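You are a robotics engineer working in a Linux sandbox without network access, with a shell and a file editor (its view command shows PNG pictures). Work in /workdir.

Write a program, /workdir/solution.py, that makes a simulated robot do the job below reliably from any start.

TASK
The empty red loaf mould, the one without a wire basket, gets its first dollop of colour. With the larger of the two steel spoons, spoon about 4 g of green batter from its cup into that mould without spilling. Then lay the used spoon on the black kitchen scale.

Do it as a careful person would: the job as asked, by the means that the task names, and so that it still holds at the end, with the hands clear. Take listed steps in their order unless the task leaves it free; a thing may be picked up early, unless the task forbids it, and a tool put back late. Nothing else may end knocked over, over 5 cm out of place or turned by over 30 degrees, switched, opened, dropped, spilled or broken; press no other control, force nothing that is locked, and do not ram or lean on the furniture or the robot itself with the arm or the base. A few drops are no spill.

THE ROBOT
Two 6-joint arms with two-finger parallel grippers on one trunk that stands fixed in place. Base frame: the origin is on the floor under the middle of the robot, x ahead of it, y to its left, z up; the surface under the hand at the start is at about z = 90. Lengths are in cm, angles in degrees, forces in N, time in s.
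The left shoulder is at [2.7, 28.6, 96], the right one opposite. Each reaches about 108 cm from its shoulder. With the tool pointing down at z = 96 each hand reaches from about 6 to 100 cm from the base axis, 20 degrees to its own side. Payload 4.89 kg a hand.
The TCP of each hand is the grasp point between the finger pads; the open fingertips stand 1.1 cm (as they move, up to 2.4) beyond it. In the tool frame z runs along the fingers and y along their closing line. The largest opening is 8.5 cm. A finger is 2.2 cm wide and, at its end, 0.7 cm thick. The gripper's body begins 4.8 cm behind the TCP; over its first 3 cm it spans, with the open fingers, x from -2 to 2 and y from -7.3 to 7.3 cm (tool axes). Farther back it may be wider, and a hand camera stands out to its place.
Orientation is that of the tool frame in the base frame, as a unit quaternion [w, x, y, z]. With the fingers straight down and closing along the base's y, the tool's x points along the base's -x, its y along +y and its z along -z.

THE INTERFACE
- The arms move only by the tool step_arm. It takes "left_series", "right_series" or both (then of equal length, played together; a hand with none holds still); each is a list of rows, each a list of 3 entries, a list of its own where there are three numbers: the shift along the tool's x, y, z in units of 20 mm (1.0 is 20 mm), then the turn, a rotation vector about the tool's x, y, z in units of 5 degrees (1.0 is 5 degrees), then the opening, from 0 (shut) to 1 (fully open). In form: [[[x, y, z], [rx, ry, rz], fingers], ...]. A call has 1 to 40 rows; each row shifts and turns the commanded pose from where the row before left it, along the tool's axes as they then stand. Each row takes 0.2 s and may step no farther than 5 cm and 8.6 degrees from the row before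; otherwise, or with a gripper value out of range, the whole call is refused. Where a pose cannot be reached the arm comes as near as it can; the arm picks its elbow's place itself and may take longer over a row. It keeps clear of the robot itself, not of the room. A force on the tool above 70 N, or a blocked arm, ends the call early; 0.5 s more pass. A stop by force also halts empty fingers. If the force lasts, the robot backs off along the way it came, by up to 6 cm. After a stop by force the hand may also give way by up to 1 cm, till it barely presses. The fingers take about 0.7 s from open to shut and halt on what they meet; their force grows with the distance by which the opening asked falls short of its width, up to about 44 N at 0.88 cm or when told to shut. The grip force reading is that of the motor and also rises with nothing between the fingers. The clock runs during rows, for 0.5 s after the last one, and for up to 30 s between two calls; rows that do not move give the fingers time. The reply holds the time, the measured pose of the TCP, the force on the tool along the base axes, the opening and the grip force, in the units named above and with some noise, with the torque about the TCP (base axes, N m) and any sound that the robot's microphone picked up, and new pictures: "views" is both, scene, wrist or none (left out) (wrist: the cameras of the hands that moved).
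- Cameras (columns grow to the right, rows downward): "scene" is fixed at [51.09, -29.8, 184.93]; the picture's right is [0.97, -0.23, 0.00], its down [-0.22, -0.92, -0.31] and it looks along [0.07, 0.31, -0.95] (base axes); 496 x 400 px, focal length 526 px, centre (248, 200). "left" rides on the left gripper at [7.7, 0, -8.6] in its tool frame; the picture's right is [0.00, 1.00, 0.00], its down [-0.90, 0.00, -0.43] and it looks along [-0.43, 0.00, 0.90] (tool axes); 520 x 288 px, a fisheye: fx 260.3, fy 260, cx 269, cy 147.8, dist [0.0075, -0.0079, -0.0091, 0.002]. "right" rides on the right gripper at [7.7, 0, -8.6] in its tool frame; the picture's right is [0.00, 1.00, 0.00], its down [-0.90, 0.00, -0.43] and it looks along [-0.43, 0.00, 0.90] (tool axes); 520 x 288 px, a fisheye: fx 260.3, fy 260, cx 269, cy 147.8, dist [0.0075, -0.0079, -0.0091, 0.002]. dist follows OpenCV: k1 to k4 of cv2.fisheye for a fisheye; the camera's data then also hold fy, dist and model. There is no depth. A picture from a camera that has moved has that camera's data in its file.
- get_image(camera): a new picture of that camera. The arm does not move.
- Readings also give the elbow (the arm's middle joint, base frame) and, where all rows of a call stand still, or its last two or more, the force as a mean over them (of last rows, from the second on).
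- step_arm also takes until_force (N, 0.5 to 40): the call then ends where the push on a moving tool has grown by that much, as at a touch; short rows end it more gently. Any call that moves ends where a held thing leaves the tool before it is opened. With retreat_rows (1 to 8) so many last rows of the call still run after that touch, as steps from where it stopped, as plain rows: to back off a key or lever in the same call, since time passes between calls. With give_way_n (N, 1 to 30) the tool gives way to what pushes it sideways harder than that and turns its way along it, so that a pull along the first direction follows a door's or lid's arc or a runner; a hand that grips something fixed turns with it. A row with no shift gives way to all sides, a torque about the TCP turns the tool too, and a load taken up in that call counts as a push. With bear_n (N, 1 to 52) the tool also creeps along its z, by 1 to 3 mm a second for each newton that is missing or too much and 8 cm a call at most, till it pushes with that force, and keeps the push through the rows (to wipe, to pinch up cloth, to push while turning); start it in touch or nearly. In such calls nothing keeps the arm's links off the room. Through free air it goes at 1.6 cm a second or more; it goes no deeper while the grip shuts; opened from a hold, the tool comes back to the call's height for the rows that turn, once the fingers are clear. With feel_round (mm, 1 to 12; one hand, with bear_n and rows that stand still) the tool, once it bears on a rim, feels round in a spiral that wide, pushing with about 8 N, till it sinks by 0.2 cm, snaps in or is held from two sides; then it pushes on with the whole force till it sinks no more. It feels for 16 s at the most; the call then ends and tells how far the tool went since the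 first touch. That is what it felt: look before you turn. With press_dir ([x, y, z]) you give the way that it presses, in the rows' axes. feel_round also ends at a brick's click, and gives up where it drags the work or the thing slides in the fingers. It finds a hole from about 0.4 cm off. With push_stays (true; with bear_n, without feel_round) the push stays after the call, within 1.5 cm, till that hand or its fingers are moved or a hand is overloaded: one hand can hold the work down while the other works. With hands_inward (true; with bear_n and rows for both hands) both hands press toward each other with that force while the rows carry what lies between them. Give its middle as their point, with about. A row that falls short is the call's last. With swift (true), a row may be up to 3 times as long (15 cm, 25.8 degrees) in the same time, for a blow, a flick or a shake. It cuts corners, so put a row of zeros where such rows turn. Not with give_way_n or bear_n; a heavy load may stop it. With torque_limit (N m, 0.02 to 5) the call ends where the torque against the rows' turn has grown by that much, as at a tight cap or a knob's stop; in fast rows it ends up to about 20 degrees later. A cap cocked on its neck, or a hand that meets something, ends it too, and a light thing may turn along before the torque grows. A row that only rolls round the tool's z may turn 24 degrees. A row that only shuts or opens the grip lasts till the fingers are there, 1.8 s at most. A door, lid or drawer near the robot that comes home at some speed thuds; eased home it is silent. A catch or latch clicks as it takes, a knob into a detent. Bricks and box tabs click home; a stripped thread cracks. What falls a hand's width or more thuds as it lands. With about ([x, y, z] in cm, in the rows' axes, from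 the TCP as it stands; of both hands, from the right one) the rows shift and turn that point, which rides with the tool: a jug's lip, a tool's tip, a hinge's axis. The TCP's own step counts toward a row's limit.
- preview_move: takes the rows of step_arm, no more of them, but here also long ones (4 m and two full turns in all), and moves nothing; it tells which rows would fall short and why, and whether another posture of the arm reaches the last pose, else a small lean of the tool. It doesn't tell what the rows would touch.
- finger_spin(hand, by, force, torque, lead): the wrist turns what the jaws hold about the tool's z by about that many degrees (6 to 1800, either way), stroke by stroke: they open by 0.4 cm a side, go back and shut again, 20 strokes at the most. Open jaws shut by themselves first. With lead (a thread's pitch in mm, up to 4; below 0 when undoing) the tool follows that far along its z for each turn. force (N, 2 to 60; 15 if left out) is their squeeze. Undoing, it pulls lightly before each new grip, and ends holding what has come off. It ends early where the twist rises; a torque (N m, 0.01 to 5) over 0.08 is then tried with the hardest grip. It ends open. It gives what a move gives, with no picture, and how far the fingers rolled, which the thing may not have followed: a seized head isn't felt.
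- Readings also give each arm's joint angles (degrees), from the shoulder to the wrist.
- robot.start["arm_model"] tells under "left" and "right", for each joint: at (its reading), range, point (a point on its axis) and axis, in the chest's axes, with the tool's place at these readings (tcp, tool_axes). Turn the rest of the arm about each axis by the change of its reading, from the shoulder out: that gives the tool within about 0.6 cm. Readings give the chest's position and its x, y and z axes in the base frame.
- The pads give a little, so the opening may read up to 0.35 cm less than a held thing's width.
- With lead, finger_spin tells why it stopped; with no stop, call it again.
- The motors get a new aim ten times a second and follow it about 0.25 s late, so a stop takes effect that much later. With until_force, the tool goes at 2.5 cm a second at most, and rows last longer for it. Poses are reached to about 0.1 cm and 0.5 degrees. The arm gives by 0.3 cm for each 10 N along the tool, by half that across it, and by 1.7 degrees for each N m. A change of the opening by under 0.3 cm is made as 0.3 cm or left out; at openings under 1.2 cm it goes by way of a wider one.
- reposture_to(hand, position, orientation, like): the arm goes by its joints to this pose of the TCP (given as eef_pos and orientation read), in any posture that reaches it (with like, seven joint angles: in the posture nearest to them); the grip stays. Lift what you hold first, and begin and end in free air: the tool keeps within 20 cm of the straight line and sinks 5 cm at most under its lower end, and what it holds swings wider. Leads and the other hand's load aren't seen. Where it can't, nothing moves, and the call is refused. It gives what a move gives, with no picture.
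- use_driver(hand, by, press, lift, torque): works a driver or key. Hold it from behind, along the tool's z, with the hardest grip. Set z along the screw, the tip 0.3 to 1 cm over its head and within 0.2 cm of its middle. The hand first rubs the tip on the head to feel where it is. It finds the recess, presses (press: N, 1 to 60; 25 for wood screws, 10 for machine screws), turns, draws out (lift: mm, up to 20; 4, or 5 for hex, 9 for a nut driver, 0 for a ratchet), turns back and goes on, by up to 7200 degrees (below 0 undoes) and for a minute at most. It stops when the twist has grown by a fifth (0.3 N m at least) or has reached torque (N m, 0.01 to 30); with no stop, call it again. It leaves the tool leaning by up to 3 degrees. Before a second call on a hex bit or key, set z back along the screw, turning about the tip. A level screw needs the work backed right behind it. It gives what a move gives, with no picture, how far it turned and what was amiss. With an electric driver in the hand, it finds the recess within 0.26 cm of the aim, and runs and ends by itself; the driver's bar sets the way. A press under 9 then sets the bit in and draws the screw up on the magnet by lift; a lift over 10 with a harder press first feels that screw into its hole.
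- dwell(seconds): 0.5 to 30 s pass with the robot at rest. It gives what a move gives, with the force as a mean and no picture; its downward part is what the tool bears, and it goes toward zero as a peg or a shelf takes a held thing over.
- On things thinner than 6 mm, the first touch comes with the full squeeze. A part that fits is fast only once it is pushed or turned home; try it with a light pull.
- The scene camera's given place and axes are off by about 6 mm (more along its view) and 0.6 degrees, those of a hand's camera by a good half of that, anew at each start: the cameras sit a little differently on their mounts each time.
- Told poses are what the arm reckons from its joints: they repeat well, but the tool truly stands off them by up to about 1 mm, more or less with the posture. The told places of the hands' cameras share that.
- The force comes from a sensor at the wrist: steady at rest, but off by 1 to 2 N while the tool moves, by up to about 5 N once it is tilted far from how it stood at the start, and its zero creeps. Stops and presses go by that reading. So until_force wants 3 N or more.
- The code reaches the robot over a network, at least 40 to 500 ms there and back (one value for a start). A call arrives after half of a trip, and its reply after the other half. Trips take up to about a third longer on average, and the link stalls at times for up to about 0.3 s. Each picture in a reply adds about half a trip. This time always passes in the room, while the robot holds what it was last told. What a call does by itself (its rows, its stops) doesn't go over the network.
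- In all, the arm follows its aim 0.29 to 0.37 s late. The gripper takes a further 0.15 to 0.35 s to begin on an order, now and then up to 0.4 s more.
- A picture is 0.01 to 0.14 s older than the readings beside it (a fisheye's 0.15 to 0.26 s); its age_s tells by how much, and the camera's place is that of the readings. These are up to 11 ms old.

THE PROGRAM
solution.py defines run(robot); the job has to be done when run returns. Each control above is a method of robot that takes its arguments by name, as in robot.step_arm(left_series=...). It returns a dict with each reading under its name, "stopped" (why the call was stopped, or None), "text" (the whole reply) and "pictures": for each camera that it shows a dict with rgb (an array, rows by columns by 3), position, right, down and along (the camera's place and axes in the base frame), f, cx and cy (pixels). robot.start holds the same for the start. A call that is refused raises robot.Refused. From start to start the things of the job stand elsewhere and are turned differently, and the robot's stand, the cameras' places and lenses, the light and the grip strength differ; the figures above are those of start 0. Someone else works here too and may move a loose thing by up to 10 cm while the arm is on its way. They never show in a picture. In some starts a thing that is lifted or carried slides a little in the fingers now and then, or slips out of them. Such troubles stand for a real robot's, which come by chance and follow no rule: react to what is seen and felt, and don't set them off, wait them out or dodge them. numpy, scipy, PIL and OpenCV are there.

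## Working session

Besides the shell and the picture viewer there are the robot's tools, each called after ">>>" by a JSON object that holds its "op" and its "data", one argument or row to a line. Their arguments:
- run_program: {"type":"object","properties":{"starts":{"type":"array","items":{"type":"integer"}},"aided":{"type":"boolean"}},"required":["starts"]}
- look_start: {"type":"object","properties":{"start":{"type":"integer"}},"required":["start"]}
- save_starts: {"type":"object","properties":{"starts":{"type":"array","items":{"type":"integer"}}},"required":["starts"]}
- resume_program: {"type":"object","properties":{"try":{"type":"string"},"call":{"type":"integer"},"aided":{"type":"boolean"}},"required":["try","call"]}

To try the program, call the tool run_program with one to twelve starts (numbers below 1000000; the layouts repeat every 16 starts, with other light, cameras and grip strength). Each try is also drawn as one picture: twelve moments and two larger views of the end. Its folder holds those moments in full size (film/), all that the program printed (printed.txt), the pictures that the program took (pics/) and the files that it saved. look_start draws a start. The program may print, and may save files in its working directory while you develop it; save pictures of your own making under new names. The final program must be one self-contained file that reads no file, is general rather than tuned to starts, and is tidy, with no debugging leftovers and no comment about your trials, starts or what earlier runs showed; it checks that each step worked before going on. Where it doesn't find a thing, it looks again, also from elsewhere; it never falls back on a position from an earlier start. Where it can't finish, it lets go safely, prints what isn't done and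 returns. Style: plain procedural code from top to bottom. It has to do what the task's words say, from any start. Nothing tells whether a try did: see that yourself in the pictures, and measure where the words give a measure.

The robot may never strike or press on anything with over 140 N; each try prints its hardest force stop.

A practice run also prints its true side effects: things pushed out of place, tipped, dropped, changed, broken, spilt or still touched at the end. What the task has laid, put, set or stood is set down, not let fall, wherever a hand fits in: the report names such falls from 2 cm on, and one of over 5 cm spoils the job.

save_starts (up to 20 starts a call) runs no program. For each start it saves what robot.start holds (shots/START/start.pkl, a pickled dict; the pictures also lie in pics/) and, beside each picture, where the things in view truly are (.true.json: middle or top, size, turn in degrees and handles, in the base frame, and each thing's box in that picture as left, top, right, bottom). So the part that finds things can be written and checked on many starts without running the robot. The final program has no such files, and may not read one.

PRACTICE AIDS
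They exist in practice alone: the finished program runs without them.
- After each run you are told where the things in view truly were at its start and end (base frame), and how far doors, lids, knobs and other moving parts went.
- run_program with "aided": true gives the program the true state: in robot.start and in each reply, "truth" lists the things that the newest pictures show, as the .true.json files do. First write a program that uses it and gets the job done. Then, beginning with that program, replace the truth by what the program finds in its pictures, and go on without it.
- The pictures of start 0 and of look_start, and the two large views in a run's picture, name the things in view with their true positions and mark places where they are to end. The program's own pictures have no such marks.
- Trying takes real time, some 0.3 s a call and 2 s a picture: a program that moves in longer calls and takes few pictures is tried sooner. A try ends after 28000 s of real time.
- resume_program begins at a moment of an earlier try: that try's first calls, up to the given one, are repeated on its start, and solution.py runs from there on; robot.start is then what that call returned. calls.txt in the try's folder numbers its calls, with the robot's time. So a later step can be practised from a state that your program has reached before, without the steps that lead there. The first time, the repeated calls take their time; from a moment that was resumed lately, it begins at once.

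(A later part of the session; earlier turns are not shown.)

```bash
cd /workdir && sed -n 640,920p solution.py
```

```text
def set_down(rig, target):
    """Lowers the hand toward a pose till the spoon rests, lets go and lifts the hand away."""
    travel(rig, raised(target, 3.0))
    for force in (3, 6):
        touched = move(rig, [raised(target, -1.8)], stride=0.25, until_force=force)
        height = tool_pose(rig["now"])[2, 3] - target[2, 3]
        if height < 0.8:
            break
    if not touched or height > 2:
        raise Setback("the spoon did not come to rest where it should")
    rig["hold"] = None
    set_fingers(rig, AJAR)
    move(rig, [raised(tool_pose(rig["now"]), height) for height in (1.5, LIFT)], stride=2.5)


def feel_raised_end(rig, target):
    """Feels just above a grasp for the end of the handle, which stands off the counter only if the spoon is overturned."""
    travel(rig, raised(target, LIFT))
    rig["fingers"] = 0.55
    move(rig, [raised(target, 3.0)])
    move(rig, [raised(target, 0.7)], stride=0.3, until_force=4)
    felt = set_fingers(rig, 0.0) > ON_EDGES
    set_fingers(rig, AJAR)
    move(rig, [raised(target, LIFT)])
    return felt


def swivel(way):
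    """Tool poses, in the axes of a place, that stand an overturned spoon on its tip and lower its handle backward.
    The counter keeps the bowl up, so the handle swivels between the fingers."""
    shares = np.linspace(0, 1, 25)
    slopes = np.radians(78 - 70 * shares)
    ends = np.column_stack([9 - 16 * np.cos(slopes), 0 * shares, 1 + 16 * np.sin(slopes)])
    return frame(ends, pitch=78 + 60 * shares ** 2) @ frame((7, 0, -0.2)) @ OVERTURN @ way


def right_fallen_spoon(rig):
    """Sees to it that the spoon lies hollow side up. If it cannot be swivelled as it lies, it is laid round first."""
    for _ in range(5):
        seen = locate_spoon(rig)
        place = refine(hand_view(rig), OVERTURNED_SPOON, seen)[0]
        goals = free_places(rig, place)[:40]
        way = next((way for way in AT_HANDLE_END if room_to_grip(rig, place, way) > 0), None)
        if way is None or not feel_raised_end(rig, standing(place) @ way):
            return
        for poses, goal in product((swivel(way), raised(way, 2.0)[None]), goals):
            path = standing(goal) @ poses
            if all(clearance(rig, pose) > 1 for pose in path[::6]):
                break
        else:
            raise Unfinished("there is no room to turn the spoon over")
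        rig["places"][SPOON["name"]] = place
        pick_up(rig, way, OVERTURNED_SPOON)
        travel(rig, path[0])
        move(rig, path[1:])
        rig["hold"], rig["places"][SPOON["name"]] = np.linalg.inv(path[-1]) @ raised(standing(goal), 2.0), goal
        put_back(rig)
    raise Unfinished("the spoon does not stay hollow side up")


def take_spoon(rig):
    """Ends with the spoon in the slanted grasp. One that points the wrong way is laid round first, and one that
    leans far to a side is laid flat, since it would turn over in the fingers."""
    if rig["fallen"]:
        right_fallen_spoon(rig)
    for attempt in range(5):
        ways = list(islice(ways_to_grip(rig, locate_spoon(rig)), rig["grasps_tried"] + 1))
        if not ways:
            raise Unfinished("there is no room to take the spoon by its handle")
        way, goal = ways[rig["grasps_tried"] % len(ways)]
        pick_up(rig, way)
        if way is SLANTED and measure_hold(rig) and abs(rig["slip"][5]) < 10 + 3 * attempt:
            return
        set_down(rig, standing(goal) @ frame(roll=-np.clip(rig["slip"][5], -15, 15)) @ way)
        rig["places"][SPOON["name"]] = goal
    raise Unfinished("the spoon does not sit well in the fingers")


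# ---------------------------------------------------------------- spooning
# A stroke is a list of keys for the middle of the spoon's bowl: (rows to get there, ahead, height, pitch, roll).

OVER_CUP = (3, -0.8, 15.3, 0, 0)
TILTED = (7, -0.5, 13.7, 50, 0)
IN_CUP = (6, 0.35, 9.3, 56, 0)
OUT_OF_CUP = [(1, 0.7, 7.7, 52, 0), (1, 0.05, 8.8, 45, 0), (4, -0.7, 11.4, 17, 0)]
OVER_MOULD = (6, 0, 15.3, 0, 0)
POUR = [(6, 0, 8.7, 25, 0), (12, -0.8, 7.4, 45, 80), (15, -0.8, 7.4, 45, 80), (12, 0, 8.7, 25, 0)]


def tool_for(rig, station, ahead, height, pitch, roll):
    """The tool pose that puts the spoon's bowl `ahead` of a station and at a height over it."""
    return station @ frame((ahead, 0, height), 0, pitch, roll) @ frame(-BOWL) @ np.linalg.inv(rig["hold"])


def plan_stroke(rig, options):
    """The tool poses of the first of some (station, stroke) options that leaves the arm room, else of the roomiest."""
    best = 0.0, None, None
    for station, keys in options:
        room = min(clearance(rig, tool_for(rig, station, *key[1:])) for key in keys)
        best = max(best, (room, station, np.array(keys)), key=lambda option: option[0])
        if room > 0.5:
            break
    _, station, keys = best
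    if station is None:
        raise Unfinished("the arm has no room to work with the spoon")
    steps = [np.linspace(last[1:], key[1:], int(key[0]) + 1)[1:] for last, key in zip(keys, keys[1:])]
    return [tool_for(rig, station, *values) for values in np.vstack([keys[0, 1:], *steps])]


def hover_over(rig, thing, options, *settings):
    """Brings the level bowl over a thing and makes sure of the thing's place and of the grip. Gives the stroke from there."""
    for least in (0.55, 0.5, 0.4, 0.35, 0.35):
        travel(rig, plan_stroke(rig, options(rig, *settings))[0], look=True)
        measure_hold(rig)
        if still_there(rig, thing, least):
            return plan_stroke(rig, options(rig, *settings))
        locate(rig, thing)
    raise Unfinished(f"the {thing['name']} does not stay where it is seen")


def ways_to_dip(rig, height):
    """Into the cup so steeply that the bowl runs empty and the fingers stay off the rim, then down to a height in the
    batter and quickly out and level."""
    cup, dip = rig["places"][CUP["name"]], [(3, 0.9, height, 56, 0)] * 2
    for turn in (-45, -60, -30, -15, 0):
        yield standing([*cup[:2], working_yaw(rig, cup) + turn]), [OVER_CUP, TILTED, IN_CUP, *dip, *OUT_OF_CUP, OVER_CUP]


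def ways_to_pour(rig):
    mould = standing(rig["places"][MOULD["name"]])
    for spot in carried(mould, np.array([[along, 0, 0] for along in (0, 4, -4, 8, -8)])):
        for rise in (0, 1.5, 3.0):
            for turn in (0, 10, -10, 18):
                yield standing([*spot[:2], working_yaw(rig, spot) + turn], COUNTER + rise), [OVER_MOULD, *POUR, OVER_MOULD]


def ways_to_lay(rig):
    """Across the middle of the pan, beyond the display; with the bowl a little down where the wrist needs to be higher."""
    scale = standing(rig["places"][SCALE["name"]])
    pan = max(carried(scale, np.array([[1.8, 0, 0], [-1.8, 0, 0]])), key=lambda point: point[0])
    for pitch, back in sorted(product(range(0, 25, 4), (1.5, 3, 4.5, 6)), key=lambda way: way[0] + 3 * way[1]):
        for yaw in (-50, -60, -40, -70):
            yield standing([*pan[:2], yaw]), [(0, BOWL[0] - back, 15.3, 0, 0), (1, BOWL[0] - back, SCALE["top"] + BOWL[2], pitch, 0)]


def scoop(rig):
    """Dips till the spoon holds the right amount: each centimetre deeper brings up some three grams more.
    The arm settles above the rim and again inside it, since the cup is narrow and light."""
    height = 6.45
    for attempt in range(10):
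        tilt, enter, dip = np.split(hover_over(rig, CUP, ways_to_dip, height), np.cumsum([1 + TILTED[0], IN_CUP[0]]))
        move(rig, tilt, rest=1)
        move(rig, enter, rest=2)
        move(rig, dip, look=True)
        measure_hold(rig)
        grams = measure_load(rig)
        if abs(grams - WANTED_GRAMS) < 0.45 + 0.07 * attempt:
            print(f"The spoon holds about {grams:.1f} g of batter.")
            return
        height = np.clip(height + np.clip((grams - WANTED_GRAMS) / 4, -0.4, 0.4), 5.6, 7.5)
    raise Unfinished("the spoon does not bring up the right amount of batter")


def dollop_in_mould(rig):
    """Looks for green on the mould's floor, if need be from either side of the spoon."""
    here, mould = tool_pose(rig["now"]), standing(rig["places"][MOULD["name"]])
    for aside in (0, 3, -3):
        if aside:
            move(rig, [here @ frame((0, aside, 0))], look=True)
        if area_share(hand_view(rig), "green", patch(28, 8, 0.6, (57, 17)), mould) > 0.005:
            return True
    return False


def pour(rig):
    """Tips the batter into the mould, and checks that it has left the spoon and lies in there."""
    for _ in range(3):
        path = hover_over(rig, MOULD, ways_to_pour)
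        rig["tipped"] = True
        move(rig, path, look=True)
        measure_hold(rig)
        if measure_load(rig) < 0.5:
            break
    else:
        raise Unfinished("the batter does not come off the spoon")
    if not dollop_in_mould(rig):
        raise Unfinished("no batter is to be seen in the mould")
    rig["served"] = True


def spoon_on_scale(rig):
    scale = rig["places"][SCALE["name"]]
    travel(rig, viewpoint(rig, SCALE, scale), look=True)
    return find(hand_view(rig), SPOON_ON_PAN, scale, (6, 4), COUNTER + SCALE["top"])[0][1] > SPOON_ON_PAN["least"]


def lay_on_scale(rig):
    set_down(rig, hover_over(rig, SCALE, ways_to_lay)[-1])
    if not spoon_on_scale(rig):
        raise Setback("the spoon is not to be seen on the scale")


def put_back(rig):
    set_down(rig, standing(rig["places"][SPOON["name"]]) @ np.linalg.inv(rig["hold"]))


# ---------------------------------------------------------------- the job

def set_up(robot):
    """Takes the right hand out of the way and sets the left fingers ajar."""
    rig = dict(robot=robot, arm=arm_model(robot.start), camera_shift=measure_camera_shift(robot.start), places={},
               fingers=AJAR, hold=None, slip=np.zeros(6), grasps_tried=0, fallen=False, tipped=False, served=False)
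    right = tool_pose(robot.start, "right")
    rows = rows_through(right, [frame(RIGHT_HAND_REST - right[:3, 3]) @ right], 1.0, 4.0)
    rig["now"] = robot.step_arm(right_series=rows, left_series=[[[0, 0, 0], [0, 0, 0], AJAR]] * len(rows))
    return rig


def back_off(rig):
    """Lifts the hand straight up above the things, and opens it if it is empty."""
    if rig["hold"] is None:
        set_fingers(rig, AJAR)
    here = tool_pose(rig["now"])
    move(rig, [raised(here, max(COUNTER + 17 - here[2, 3], 0))], stride=2.0)


def work(rig):
    """Does those steps of the job that are still open."""
    for thing in (SCALE, MOULD, CUP):
        if thing["name"] not in rig["places"]:
            locate(rig, thing)
    if rig["hold"] is not None and rig["now"]["left_opening"] < ON_EDGES:
        put_back(rig)
    if rig["hold"] is None:
        if rig["served"] and spoon_on_scale(rig):
            return
        take_spoon(rig)
    if not rig["tipped"]:
        scoop(rig)
    if not rig["served"]:
        pour(rig)
    lay_on_scale(rig)


def let_go(rig):
    """Frees the hand: a spoon that it still holds goes on the scale, or else back where it lay."""
    for put_away in (lay_on_scale, put_back):
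        try:
            back_off(rig)
            if rig["hold"] is not None:
                put_away(rig)
                return put_away is lay_on_scale
        except (Setback, Unfinished, rig["robot"].Refused) as trouble:
            print("While letting go:", trouble)
    return False


def run(robot):
    rig = set_up(robot)
    for attempt in range(30):
        try:
            if attempt:
                back_off(rig)
            work(rig)
            print("The batter is in the mould and the spoon lies on the scale.")
            return
        except (Setback, robot.Refused) as setback:
            print("Setback:", setback)
        except Unfinished as reason:
            print("Giving up:", reason)
            break
    laid = let_go(rig)
    if not rig["served"]:
        print("Not done: spooning the batter into the mould.")
    if not laid:
        print("Not done: laying the spoon on the scale.")
```

>>> {"op": "run_program", "data": {
  "starts": [128,129,130,131,132,133,134,135,136,137,138,139]
}}

```text
start 128: the program ran to its end; ended at 129 s after 45 calls; force stops 0; side effects: none; picture: runs/044_start128/film.png
truly, at the start (base frame, cm): spoon middle [58.9, 10.6, 90.9], turned 74.0 degrees; cup of green batter middle [60.5, -10.1, 95.0], turned 85.0 degrees; empty loaf mould middle [78.4, -0.5, 94.7], turned -98.0 degrees; kitchen scale pan top [71.8, -27.0, 91.8], turned -90.0 degrees; kitchen scale tare button middle [61.4, -32.5, 91.9], slid to -0.0 (shut 0.0, open 0.2); kitchen scale middle [70.0, -27.0, 90.9], turned -90.0 degrees
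truly, at the end (base frame, cm): spoon middle [70.7, -25.9, 92.7], turned -50.0 degrees; cup of green batter middle [60.5, -10.1, 95.0], turned 85.0 degrees; empty loaf mould middle [78.4, -0.5, 94.7], turned -98.0 degrees; kitchen scale pan top [71.8, -27.0, 91.8], turned -90.0 degrees; kitchen scale middle [70.0, -27.0, 90.9], turned -90.0 degrees; kitchen scale tare button middle [61.4, -32.5, 91.9], slid to -0.0 (shut 0.0, open 0.2); wire basket middle [101.4, 5.2, 95.7], turned -79.0 degrees; rainbow soap loaf middle [101.5, 4.9, 95.2]; loaf mould middle [101.5, 5.0, 95.3], turned -79.0 degrees; teal spatula spoon middle [93.0, -37.5, 90.4], turned 6.0 degrees
truly, parts that move: kitchen scale tare button slides from 0 (shut) to 2 (open) mm: -0 at the start, -0 to -0 on the way, -0 at the end
The spoon holds about 4.4 g of batter.
The batter is in the mould and the spoon lies on the scale.

start 129: the program ran to its end; ended at 124 s after 44 calls; force stops 0; side effects: none; picture: runs/044_start129/film.png
truly, at the start (base frame, cm): spoon middle [78.7, 62.1, 90.9], turned -85.0 degrees; cup of green batter middle [70.3, 10.9, 95.0], turned -167.0 degrees; empty loaf mould middle [83.8, 6.6, 94.7], turned 93.0 degrees; kitchen scale pan top [76.8, -22.0, 91.8], turned -90.0 degrees; kitchen scale tare button middle [66.4, -27.5, 91.9], slid to -0.0 (shut 0.0, open 0.2); kitchen scale middle [75.0, -22.0, 90.9], turned -90.0 degrees
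truly, at the end (base frame, cm): spoon middle [76.5, -20.3, 92.7], turned -71.0 degrees; cup of green batter middle [70.3, 10.9, 95.0], turned -167.0 degrees; empty loaf mould middle [83.8, 6.6, 94.7], turned 93.0 degrees; kitchen scale pan top [76.8, -22.0, 91.8], turned -90.0 degrees; kitchen scale middle [75.0, -22.0, 90.9], turned -90.0 degrees; kitchen scale tare button middle [66.4, -27.5, 91.9], slid to -0.0 (shut 0.0, open 0.2); wire basket middle [106.4, 10.2, 95.7], turned -79.0 degrees; lid middle [65.0, -90.5, 110.6], turned -110.0 degrees; rainbow soap loaf middle [106.5, 10.0, 95.2]; loaf mould middle [106.5, 10.0, 95.3], turned -79.0 degrees
truly, parts that move: kitchen scale tare button slides from 0 (shut) to 2 (open) mm: -0 at the start, -0 to -0 on the way, -0 at the end; top left drawer unit drawer slides from 0 (shut) to 475 (open) mm: 0 at the start, 0 to 0 on the way, 0 at the end; dial turns from 0 (shut) to 355 (open) degrees: 0 at the start, 0 to 0 on the way, 0 at the end; second left drawer unit drawer slides from 0 (shut) to 475 (open) mm: 0 at the start, 0 to 0 on the way, 0 at the end; hot plate stir dial turns from 0 (shut) to 180 (open) degrees: 0 at the start, 0 to 0 on the way, 0 at the end
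The spoon holds about 3.6 g of batter.
The batter is in the mould and the spoon lies on the scale.

start 130: the program ran to its end; ended at 199 s after 57 calls; force stops 0; side effects: none; picture: runs/044_start130/film.png
truly, at the start (base frame, cm): spoon middle [61.0, 44.5, 90.9], turned 16.0 degrees; cup of green batter middle [65.8, 7.6, 95.0], turned -41.0 degrees; empty loaf mould middle [84.1, -1.3, 94.7], turned 93.0 degrees; kitchen scale pan top [71.8, -32.0, 91.8], turned -90.0 degrees; kitchen scale tare button middle [61.4, -37.5, 91.9], slid to -0.0 (shut 0.0, open 0.2); kitchen scale middle [70.0, -32.0, 90.9], turned -90.0 degrees
truly, at the end (base frame, cm): spoon middle [71.2, -30.9, 92.7], turned -60.0 degrees; cup of green batter middle [65.8, 7.6, 95.0], turned -41.0 degrees; empty loaf mould middle [84.1, -1.3, 94.7], turned 93.0 degrees; kitchen scale pan top [71.8, -32.0, 91.8], turned -90.0 degrees; kitchen scale middle [70.0, -32.0, 90.9], turned -90.0 degrees; kitchen scale tare button middle [61.4, -37.5, 91.9], slid to -0.0 (shut 0.0, open 0.2); wire basket middle [101.4, 0.2, 95.7], turned -79.0 degrees; rainbow soap loaf middle [101.5, -0.1, 95.2]; loaf mould middle [101.5, 0.0, 95.3], turned -79.0 degrees; teal spatula spoon middle [93.0, -42.5, 90.4], turned 6.0 degrees
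truly, parts that move: kitchen scale tare button slides from 0 (shut) to 2 (open) mm: -0 at the start, -0 to -0 on the way, -0 at the end; top left drawer unit drawer slides from 0 (shut) to 475 (open) mm: 0 at the start, 0 to 0 on the way, 0 at the end; emulsifying disc turns from 0 (shut) to 360 (open) degrees: 0 at the start, 0 to 0 on the way, 0 at the end
Setback: the spoon is no longer where it was seen
The spoon holds about 3.5 g of batter.
The batter is in the mould and the spoon lies on the scale.

start 131: the program ran to its end; ended at 94 s after 31 calls; force stops 0; side effects: none; picture: runs/044_start131/film.png
truly, at the start (base frame, cm): spoon middle [79.5, 56.4, 90.9], turned -36.0 degrees; cup of green batter middle [72.0, 10.0, 95.0], turned 122.0 degrees; empty loaf mould middle [86.5, 8.5, 94.7], turned -83.0 degrees; kitchen scale pan top [76.8, -22.0, 91.8], turned -90.0 degrees; kitchen scale tare button middle [66.4, -27.5, 91.9], slid to -0.0 (shut 0.0, open 0.2); kitchen scale middle [75.0, -22.0, 90.9], turned -90.0 degrees
truly, at the end (base frame, cm): spoon middle [75.8, -20.7, 92.7], turned -50.0 degrees; cup of green batter middle [72.0, 10.0, 95.0], turned 122.0 degrees; empty loaf mould middle [86.5, 8.5, 94.7], turned -83.0 degrees; kitchen scale pan top [76.8, -22.0, 91.8], turned -90.0 degrees; kitchen scale middle [75.0, -22.0, 90.9], turned -90.0 degrees; kitchen scale tare button middle [66.4, -27.5, 91.9], slid to -0.0 (shut 0.0, open 0.2); lid middle [65.0, -90.5, 110.6], turned -110.0 degrees; wire basket middle [106.4, 10.2, 95.7], turned -79.0 degrees; rainbow soap loaf middle [106.5, 10.0, 95.2]
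truly, parts that move: kitchen scale tare button slides from 0 (shut) to 2 (open) mm: -0 at the start, -0 to -0 on the way, -0 at the end; top left drawer unit drawer slides from 0 (shut) to 475 (open) mm: 0 at the start, 0 to 0 on the way, 0 at the end; dial turns from 0 (shut) to 355 (open) degrees: 0 at the start, 0 to 0 on the way, 0 at the end; second left drawer unit drawer slides from 0 (shut) to 475 (open) mm: 0 at the start, 0 to 0 on the way, 0 at the end
The spoon holds about 3.7 g of batter.
The batter is in the mould and the spoon lies on the scale.

start 132: the program ran to its end; ended at 134 s after 43 calls; force stops 0; side effects: none; picture: runs/044_start132/film.png
truly, at the start (base frame, cm): spoon middle [80.8, 50.6, 90.9], turned 131.0 degrees; cup of green batter middle [69.4, 7.3, 95.0], turned -161.0 degrees; empty loaf mould middle [87.9, 1.0, 94.7], turned -91.0 degrees; kitchen scale pan top [76.8, -27.0, 91.8], turned -90.0 degrees
truly, at the end (base frame, cm): spoon middle [76.0, -25.8, 92.7], turned -49.0 degrees; cup of green batter middle [69.4, 7.3, 95.0], turned -161.0 degrees; empty loaf mould middle [87.9, 1.0, 94.7], turned -91.0 degrees; kitchen scale pan top [76.8, -27.0, 91.8], turned -90.0 degrees; kitchen scale middle [75.0, -27.0, 90.9], turned -90.0 degrees; kitchen scale tare button middle [66.4, -32.5, 91.9], slid to -0.0 (shut 0.0, open 0.2); wire basket middle [106.4, 5.2, 95.7], turned -79.0 degrees; rainbow soap loaf middle [106.5, 4.9, 95.2]; loaf mould middle [106.5, 5.0, 95.3], turned -79.0 degrees
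truly, parts that move: kitchen scale tare button slides from 0 (shut) to 2 (open) mm: -0 at the start, -0 to -0 on the way, -0 at the end; top left drawer unit drawer slides from 0 (shut) to 475 (open) mm: 0 at the start, 0 to 0 on the way, 0 at the end; dial turns from 0 (shut) to 355 (open) degrees: 0 at the start, 0 to 0 on the way, 0 at the end; second left drawer unit drawer slides from 0 (shut) to 475 (open) mm: 0 at the start, 0 to 0 on the way, 0 at the end
The spoon holds about 4.1 g of batter.
The batter is in the mould and the spoon lies on the scale.

start 133: the program ran to its end; ended at 182 s after 56 calls; force stops 0; side effects: none; picture: runs/044_start133/film.png
truly, at the start (base frame, cm): spoon middle [63.6, 46.0, 90.9], turned 42.0 degrees; cup of green batter middle [63.3, 18.0, 95.0], turned -171.0 degrees; empty loaf mould middle [85.0, 5.0, 94.7], turned -90.0 degrees; kitchen scale pan top [76.8, -27.0, 91.8], turned -90.0 degrees
truly, at the end (base frame, cm): spoon middle [76.3, -25.7, 92.7], turned -50.0 degrees; cup of green batter middle [63.3, 18.0, 95.0], turned -171.0 degrees; empty loaf mould middle [85.0, 5.0, 94.7], turned -90.0 degrees; kitchen scale pan top [76.8, -27.0, 91.8], turned -90.0 degrees; kitchen scale middle [75.0, -27.0, 90.9], turned -90.0 degrees; kitchen scale tare button middle [66.4, -32.5, 91.9], slid to -0.0 (shut 0.0, open 0.2); wire basket middle [106.4, 5.2, 95.7], turned -79.0 degrees; rainbow soap loaf middle [106.5, 4.9, 95.2]; loaf mould middle [106.5, 5.0, 95.3], turned -79.0 degrees
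truly, parts that move: kitchen scale tare button slides from 0 (shut) to 2 (open) mm: -0 at the start, -0 to -0 on the way, -0 at the end; key of the stick blender slides from 0 (shut) to 3 (open) mm: -0 at the start, -0 to -0 on the way, -0 at the end; top left drawer unit drawer slides from 0 (shut) to 475 (open) mm: 0 at the start, 0 to 0 on the way, 0 at the end
Setback: the spoon is no longer where it was seen
The spoon holds about 4.0 g of batter.
The batter is in the mould and the spoon lies on the scale.

start 134: the program ran to its end; ended at 135 s after 44 calls; force stops 0; side effects: none; picture: runs/044_start134/film.png
truly, at the start (base frame, cm): spoon middle [74.3, 46.2, 90.9], turned 14.0 degrees; cup of green batter middle [66.8, 12.3, 95.0], turned -42.0 degrees; empty loaf mould middle [81.7, -2.3, 94.7], turned -84.0 degrees; kitchen scale pan top [76.8, -32.0, 91.8], turned -90.0 degrees; kitchen scale tare button middle [66.4, -37.5, 91.9], slid to -0.0 (shut 0.0, open 0.2); kitchen scale middle [75.0, -32.0, 90.9], turned -90.0 degrees
truly, at the end (base frame, cm): spoon middle [75.9, -30.5, 92.7], turned -60.0 degrees; cup of green batter middle [66.8, 12.3, 95.0], turned -42.0 degrees; empty loaf mould middle [81.7, -2.3, 94.7], turned -84.0 degrees; kitchen scale pan top [76.8, -32.0, 91.8], turned -90.0 degrees; kitchen scale middle [75.0, -32.0, 90.9], turned -90.0 degrees; kitchen scale tare button middle [66.4, -37.5, 91.9], slid to -0.0 (shut 0.0, open 0.2); wire basket middle [106.4, 0.2, 95.7], turned -79.0 degrees; rainbow soap loaf middle [106.5, -0.1, 95.2]; loaf mould middle [106.5, 0.0, 95.3], turned -79.0 degrees; teal spatula spoon middle [98.0, -42.5, 90.4], turned 6.0 degrees
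truly, parts that move: kitchen scale tare button slides from 0 (shut) to 2 (open) mm: -0 at the start, -0 to -0 on the way, -0 at the end; key of the stick blender slides from 0 (shut) to 3 (open) mm: -0 at the start, -0 to -0 on the way, -0 at the end; top left drawer unit drawer slides from 0 (shut) to 475 (open) mm: 0 at the start, 0 to 0 on the way, 0 at the end; dial turns from 0 (shut) to 355 (open) degrees: 0 at the start, 0 to 0 on the way, 0 at the end; second left drawer unit drawer slides from 0 (shut) to 475 (open) mm: 0 at the start, 0 to 0 on the way, 0 at the end
The spoon holds about 3.6 g of batter.
The batter is in the mould and the spoon lies on the scale.

start 135: the program ran to its end; ended at 145 s after 46 calls; force stops 0; side effects: none; picture: runs/044_start135/film.png
truly, at the start (base frame, cm): spoon middle [90.7, 48.2, 90.9], turned 31.0 degrees; cup of green batter middle [69.3, -9.2, 95.0], turned 135.0 degrees; empty loaf mould middle [85.0, 5.0, 94.7], turned -90.0 degrees; kitchen scale pan top [76.8, -27.0, 91.8], turned -90.0 degrees; kitchen scale tare button middle [66.4, -32.5, 91.9], slid to -0.0 (shut 0.0, open 0.2)
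truly, at the end (base frame, cm): spoon middle [76.0, -25.7, 92.7], turned -50.0 degrees; cup of green batter middle [69.3, -9.2, 95.0], turned 135.0 degrees; empty loaf mould middle [85.0, 5.0, 94.7], turned -90.0 degrees; kitchen scale pan top [76.8, -27.0, 91.8], turned -90.0 degrees; kitchen scale middle [75.0, -27.0, 90.9], turned -90.0 degrees; kitchen scale tare button middle [66.4, -32.5, 91.9], slid to -0.0 (shut 0.0, open 0.2); wire basket middle [106.4, 5.2, 95.7], turned -79.0 degrees; rainbow soap loaf middle [106.5, 4.9, 95.2]; loaf mould middle [106.5, 5.0, 95.3], turned -79.0 degrees
truly, parts that move: kitchen scale tare button slides from 0 (shut) to 2 (open) mm: -0 at the start, -0 to -0 on the way, -0 at the end; dial turns from 0 (shut) to 355 (open) degrees: 0 at the start, 0 to 0 on the way, 0 at the end; top left drawer unit drawer slides from 0 (shut) to 475 (open) mm: 0 at the start, 0 to 0 on the way, 0 at the end; second left drawer unit drawer slides from 0 (shut) to 475 (open) mm: 0 at the start, 0 to 0 on the way, 0 at the end
The spoon holds about 3.6 g of batter.
The batter is in the mould and the spoon lies on the scale.

start 136: the program ran to its end; ended at 162 s after 51 calls; force stops 0; side effects: none; picture: runs/044_start136/film.png
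truly, at the start (base frame, cm): spoon middle [94.1, 46.2, 90.9], turned 22.0 degrees; cup of green batter middle [65.6, 8.0, 95.0], turned 17.0 degrees; empty loaf mould middle [85.0, 5.0, 94.7], turned -90.0 degrees; kitchen scale pan top [76.8, -27.0, 91.8], turned -90.0 degrees; kitchen scale tare button middle [66.4, -32.5, 91.9], slid to -0.0 (shut 0.0, open 0.2); kitchen scale middle [75.0, -27.0, 90.9], turned -90.0 degrees
truly, at the end (base frame, cm): spoon middle [75.8, -25.4, 92.7], turned -50.0 degrees; cup of green batter middle [65.6, 8.0, 95.0], turned 17.0 degrees; empty loaf mould middle [85.0, 5.0, 94.7], turned -90.0 degrees; kitchen scale pan top [76.8, -27.0, 91.8], turned -90.0 degrees; kitchen scale middle [75.0, -27.0, 90.9], turned -90.0 degrees; kitchen scale tare button middle [66.4, -32.5, 91.9], slid to -0.0 (shut 0.0, open 0.2); wire basket middle [106.4, 5.2, 95.7], turned -79.0 degrees; rainbow soap loaf middle [106.5, 5.0, 95.2]; loaf mould middle [106.5, 5.0, 95.3], turned -79.0 degrees
truly, parts that move: kitchen scale tare button slides from 0 (shut) to 2 (open) mm: -0 at the start, -0 to -0 on the way, -0 at the end; dial turns from 0 (shut) to 355 (open) degrees: 0 at the start, 0 to 0 on the way, 0 at the end; top left drawer unit drawer slides from 0 (shut) to 475 (open) mm: 0 at the start, 0 to 0 on the way, 0 at the end; castor oil pump slides from 0 (shut) to 22 (open) mm: -0 at the start, -0 to -0 on the way, -0 at the end; hot plate stir dial turns from 0 (shut) to 180 (open) degrees: 0 at the start, 0 to 0 on the way, 0 at the end
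Setback: the spoon is no longer where it was seen
The spoon holds about 4.1 g of batter.
The batter is in the mould and the spoon lies on the scale.

start 137: the program ran to its end; ended at 142 s after 39 calls; force stops 0; side effects: none; picture: runs/044_start137/film.png
truly, at the start (base frame, cm): spoon middle [69.1, 53.1, 90.9], turned -42.0 degrees; cup of green batter middle [60.9, -0.4, 95.0], turned 20.0 degrees; empty loaf mould middle [80.0, 5.0, 94.7], turned -90.0 degrees; kitchen scale pan top [71.8, -27.0, 91.8], turned -90.0 degrees; kitchen scale tare button middle [61.4, -32.5, 91.9], slid to -0.0 (shut 0.0, open 0.2); kitchen scale middle [70.0, -27.0, 90.9], turned -90.0 degrees
truly, at the end (base frame, cm): spoon middle [70.9, -25.5, 92.7], turned -50.0 degrees; cup of green batter middle [60.9, -0.4, 95.0], turned 20.0 degrees; empty loaf mould middle [80.0, 5.0, 94.7], turned -90.0 degrees; kitchen scale pan top [71.8, -27.0, 91.8], turned -90.0 degrees; kitchen scale middle [70.0, -27.0, 90.9], turned -90.0 degrees; kitchen scale tare button middle [61.4, -32.5, 91.9], slid to -0.0 (shut 0.0, open 0.2); wire basket middle [101.4, 5.2, 95.7], turned -79.0 degrees; rainbow soap loaf middle [101.5, 5.0, 95.2]; loaf mould middle [101.5, 5.0, 95.3], turned -79.0 degrees; teal spatula spoon middle [93.0, -37.5, 90.4], turned 6.0 degrees
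truly, parts that move: kitchen scale tare button slides from 0 (shut) to 2 (open) mm: -0 at the start, -0 to -0 on the way, -0 at the end; top left drawer unit drawer slides from 0 (shut) to 475 (open) mm: 0 at the start, 0 to 0 on the way, 0 at the end; dial turns from 0 (shut) to 355 (open) degrees: 0 at the start, 0 to 0 on the way, 0 at the end; second left drawer unit drawer slides from 0 (shut) to 475 (open) mm: 0 at the start, 0 to 0 on the way, 0 at the end
The spoon holds about 4.3 g of batter.
The batter is in the mould and the spoon lies on the scale.

start 138: the program ran to its end; ended at 137 s after 48 calls; force stops 0; side effects: none; picture: runs/044_start138/film.png
truly, at the start (base frame, cm): spoon middle [77.1, 56.3, 90.9], turned -177.0 degrees; cup of green batter middle [56.0, 5.0, 95.0], turned 93.0 degrees; empty loaf mould middle [80.9, 6.6, 94.7], turned 87.0 degrees; kitchen scale pan top [71.8, -22.0, 91.8], turned -90.0 degrees; kitchen scale tare button middle [61.4, -27.5, 91.9], slid to -0.0 (shut 0.0, open 0.2); kitchen scale middle [70.0, -22.0, 90.9], turned -90.0 degrees
truly, at the end (base frame, cm): spoon middle [71.2, -20.9, 92.7], turned -69.0 degrees; cup of green batter middle [56.0, 5.0, 95.0], turned 93.0 degrees; empty loaf mould middle [80.9, 6.6, 94.7], turned 87.0 degrees; kitchen scale pan top [71.8, -22.0, 91.8], turned -90.0 degrees; kitchen scale middle [70.0, -22.0, 90.9], turned -90.0 degrees; kitchen scale tare button middle [61.4, -27.5, 91.9], slid to -0.0 (shut 0.0, open 0.2); wire basket middle [101.4, 10.2, 95.7], turned -79.0 degrees; rainbow soap loaf middle [101.5, 9.9, 95.2]; loaf mould middle [101.5, 10.0, 95.3], turned -79.0 degrees
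truly, parts that move: kitchen scale tare button slides from 0 (shut) to 2 (open) mm: -0 at the start, -0 to -0 on the way, -0 at the end; top left drawer unit drawer slides from 0 (shut) to 475 (open) mm: 0 at the start, 0 to 0 on the way, 0 at the end; dial turns from 0 (shut) to 355 (open) degrees: 0 at the start, 0 to 0 on the way, 0 at the end; emulsifying disc turns from 0 (shut) to 360 (open) degrees: 0 at the start, 0 to 0 on the way, 0 at the end; second left drawer unit drawer slides from 0 (shut) to 475 (open) mm: 0 at the start, 0 to 0 on the way, 0 at the end
The spoon holds about 3.9 g of batter.
The batter is in the mould and the spoon lies on the scale.

start 139: the program ran to its end; ended at 160 s after 47 calls; force stops 0; side effects: none; picture: runs/044_start139/film.png
truly, at the start (base frame, cm): spoon middle [59.3, 22.3, 90.9], turned 88.0 degrees; cup of green batter middle [69.6, 15.5, 95.0], turned 94.0 degrees; empty loaf mould middle [82.5, 2.4, 94.7], turned 95.0 degrees; kitchen scale pan top [76.8, -27.0, 91.8], turned -90.0 degrees; kitchen scale tare button middle [66.4, -32.5, 91.9], slid to -0.0 (shut 0.0, open 0.2); kitchen scale middle [75.0, -27.0, 90.9], turned -90.0 degrees
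truly, at the end (base frame, cm): spoon middle [75.7, -26.2, 92.7], turned -50.0 degrees; cup of green batter middle [69.6, 15.5, 95.0], turned 94.0 degrees; empty loaf mould middle [82.5, 2.4, 94.7], turned 95.0 degrees; kitchen scale pan top [76.8, -27.0, 91.8], turned -90.0 degrees; kitchen scale middle [75.0, -27.0, 90.9], turned -90.0 degrees; kitchen scale tare button middle [66.4, -32.5, 91.9], slid to -0.0 (shut 0.0, open 0.2); wire basket middle [106.4, 5.2, 95.7], turned -79.0 degrees; rainbow soap loaf middle [106.5, 4.9, 95.2]; loaf mould middle [106.5, 5.0, 95.3], turned -79.0 degrees
truly, parts that move: kitchen scale tare button slides from 0 (shut) to 2 (open) mm: -0 at the start, -0 to -0 on the way, -0 at the end; key of the stick blender slides from 0 (shut) to 3 (open) mm: -0 at the start, -0 to -0 on the way, -0 at the end; left bench cupboard door turns from 0 (shut) to 108 (open) degrees: 0 at the start, 0 to 0 on the way, 0 at the end
The spoon holds about 4.4 g of batter.
The batter is in the mould and the spoon lies on the scale.
```

```bash
cd /workdir && cat dev/v_end.py && python3 dev/v_end.py 044 && ls v/a.png
```

```text
import sys,glob
from PIL import Image, ImageDraw
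ds=sorted(glob.glob(f'/workdir/runs/{sys.argv[1]}_start*'))[int(sys.argv[2]) if len(sys.argv)>2 else 0:][:6]
W=Image.new('RGB',(3*620,2*560))
for k,d in enumerate(ds):
    x,y=620*(k%3),560*(k//3)
    f=Image.open(sorted(glob.glob(d+'/film/*.png'))[-1]).convert('RGB'); W.paste(f.resize((434,350)),(x,y))
    L=sorted(glob.glob(d+'/pics/*left.png'))
    for j,(n,box) in enumerate(((-4,(190,50,350,210)),(-3,(140,0,400,260)))): W.paste(Image.open(L[n]).convert('RGB').crop(box).resize((175,175),Image.BICUBIC),(x+436,y+175*j))
    W.paste(Image.open(L[-1]).convert('RGB').resize((370,205)),(x,y+351))
    ImageDraw.Draw(W).text((x+4,y+4),d[-12:],fill=(255,255,0))
W.save('/workdir/v/a.png')
v/a.png
```

View /workdir/v/a.png

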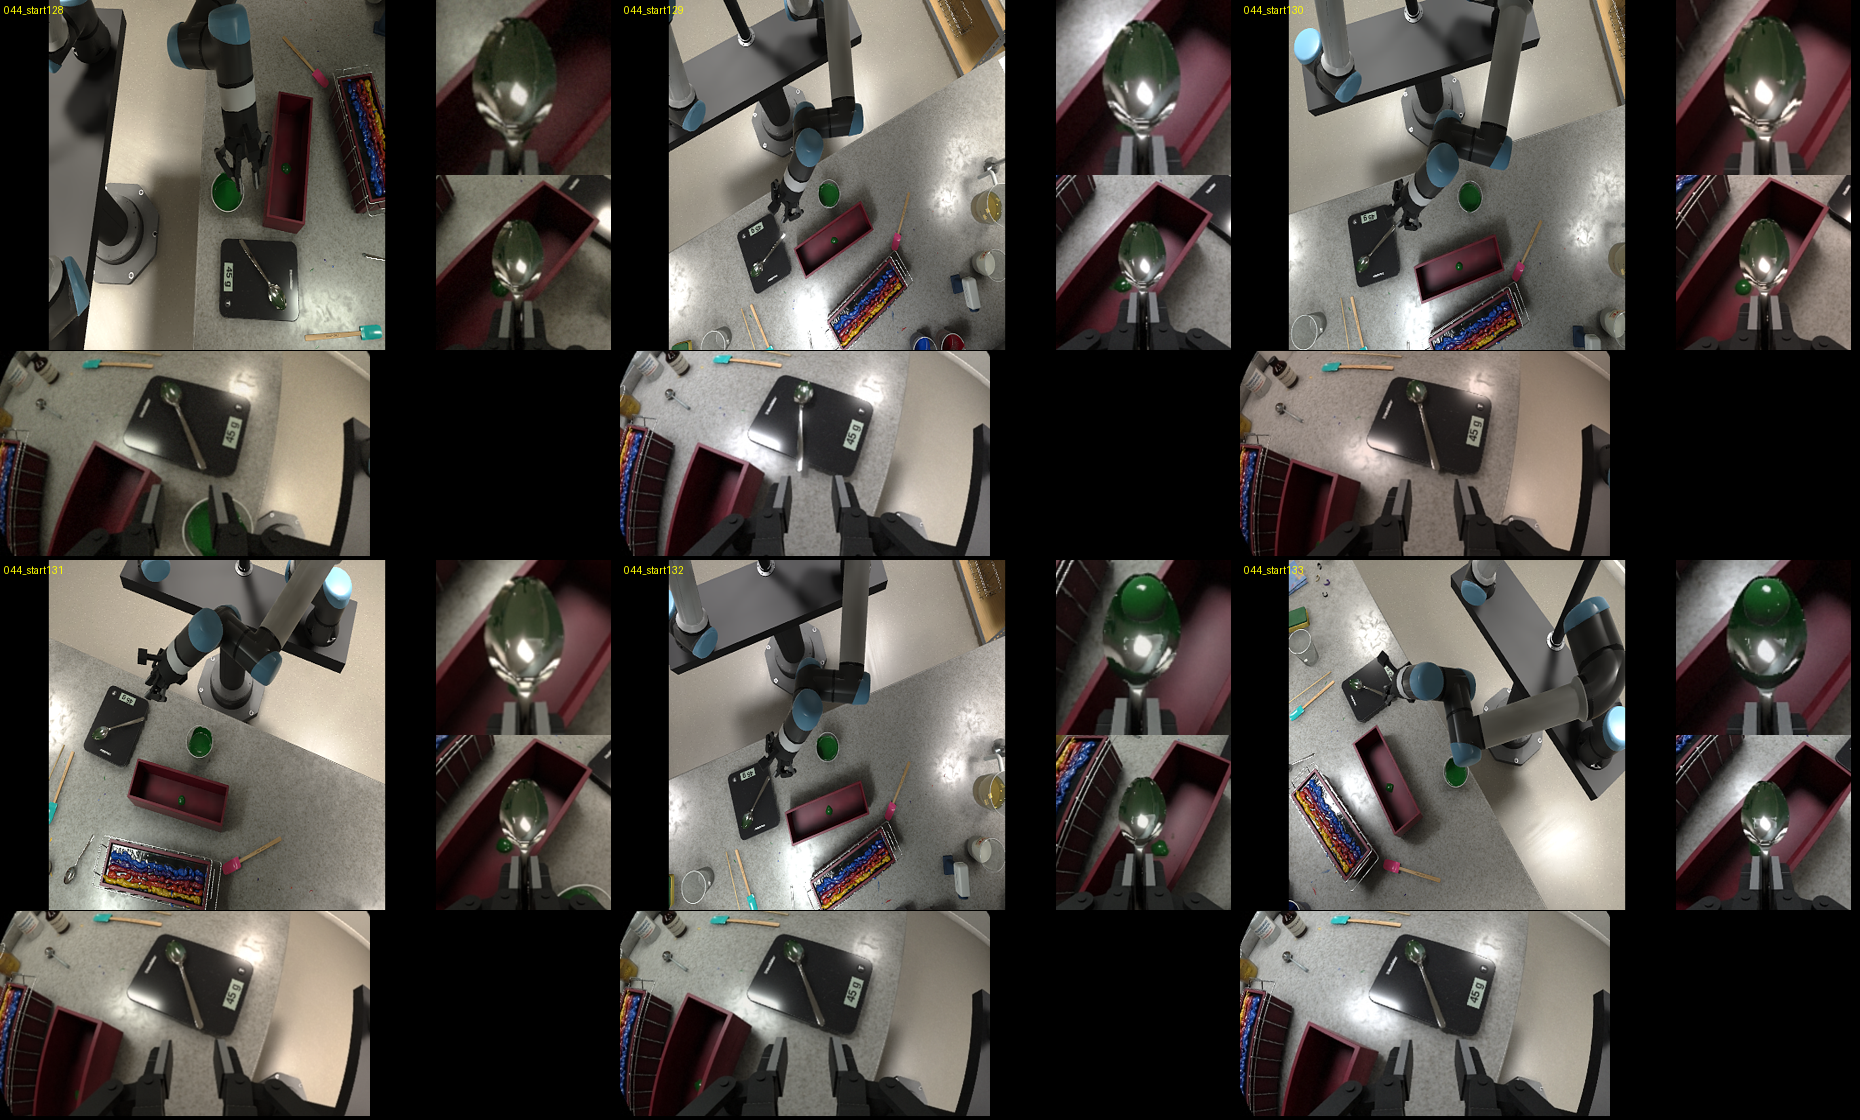

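```bash
cd /workdir && python3 dev/v_end.py 044 6
```

```text
(no output)
```

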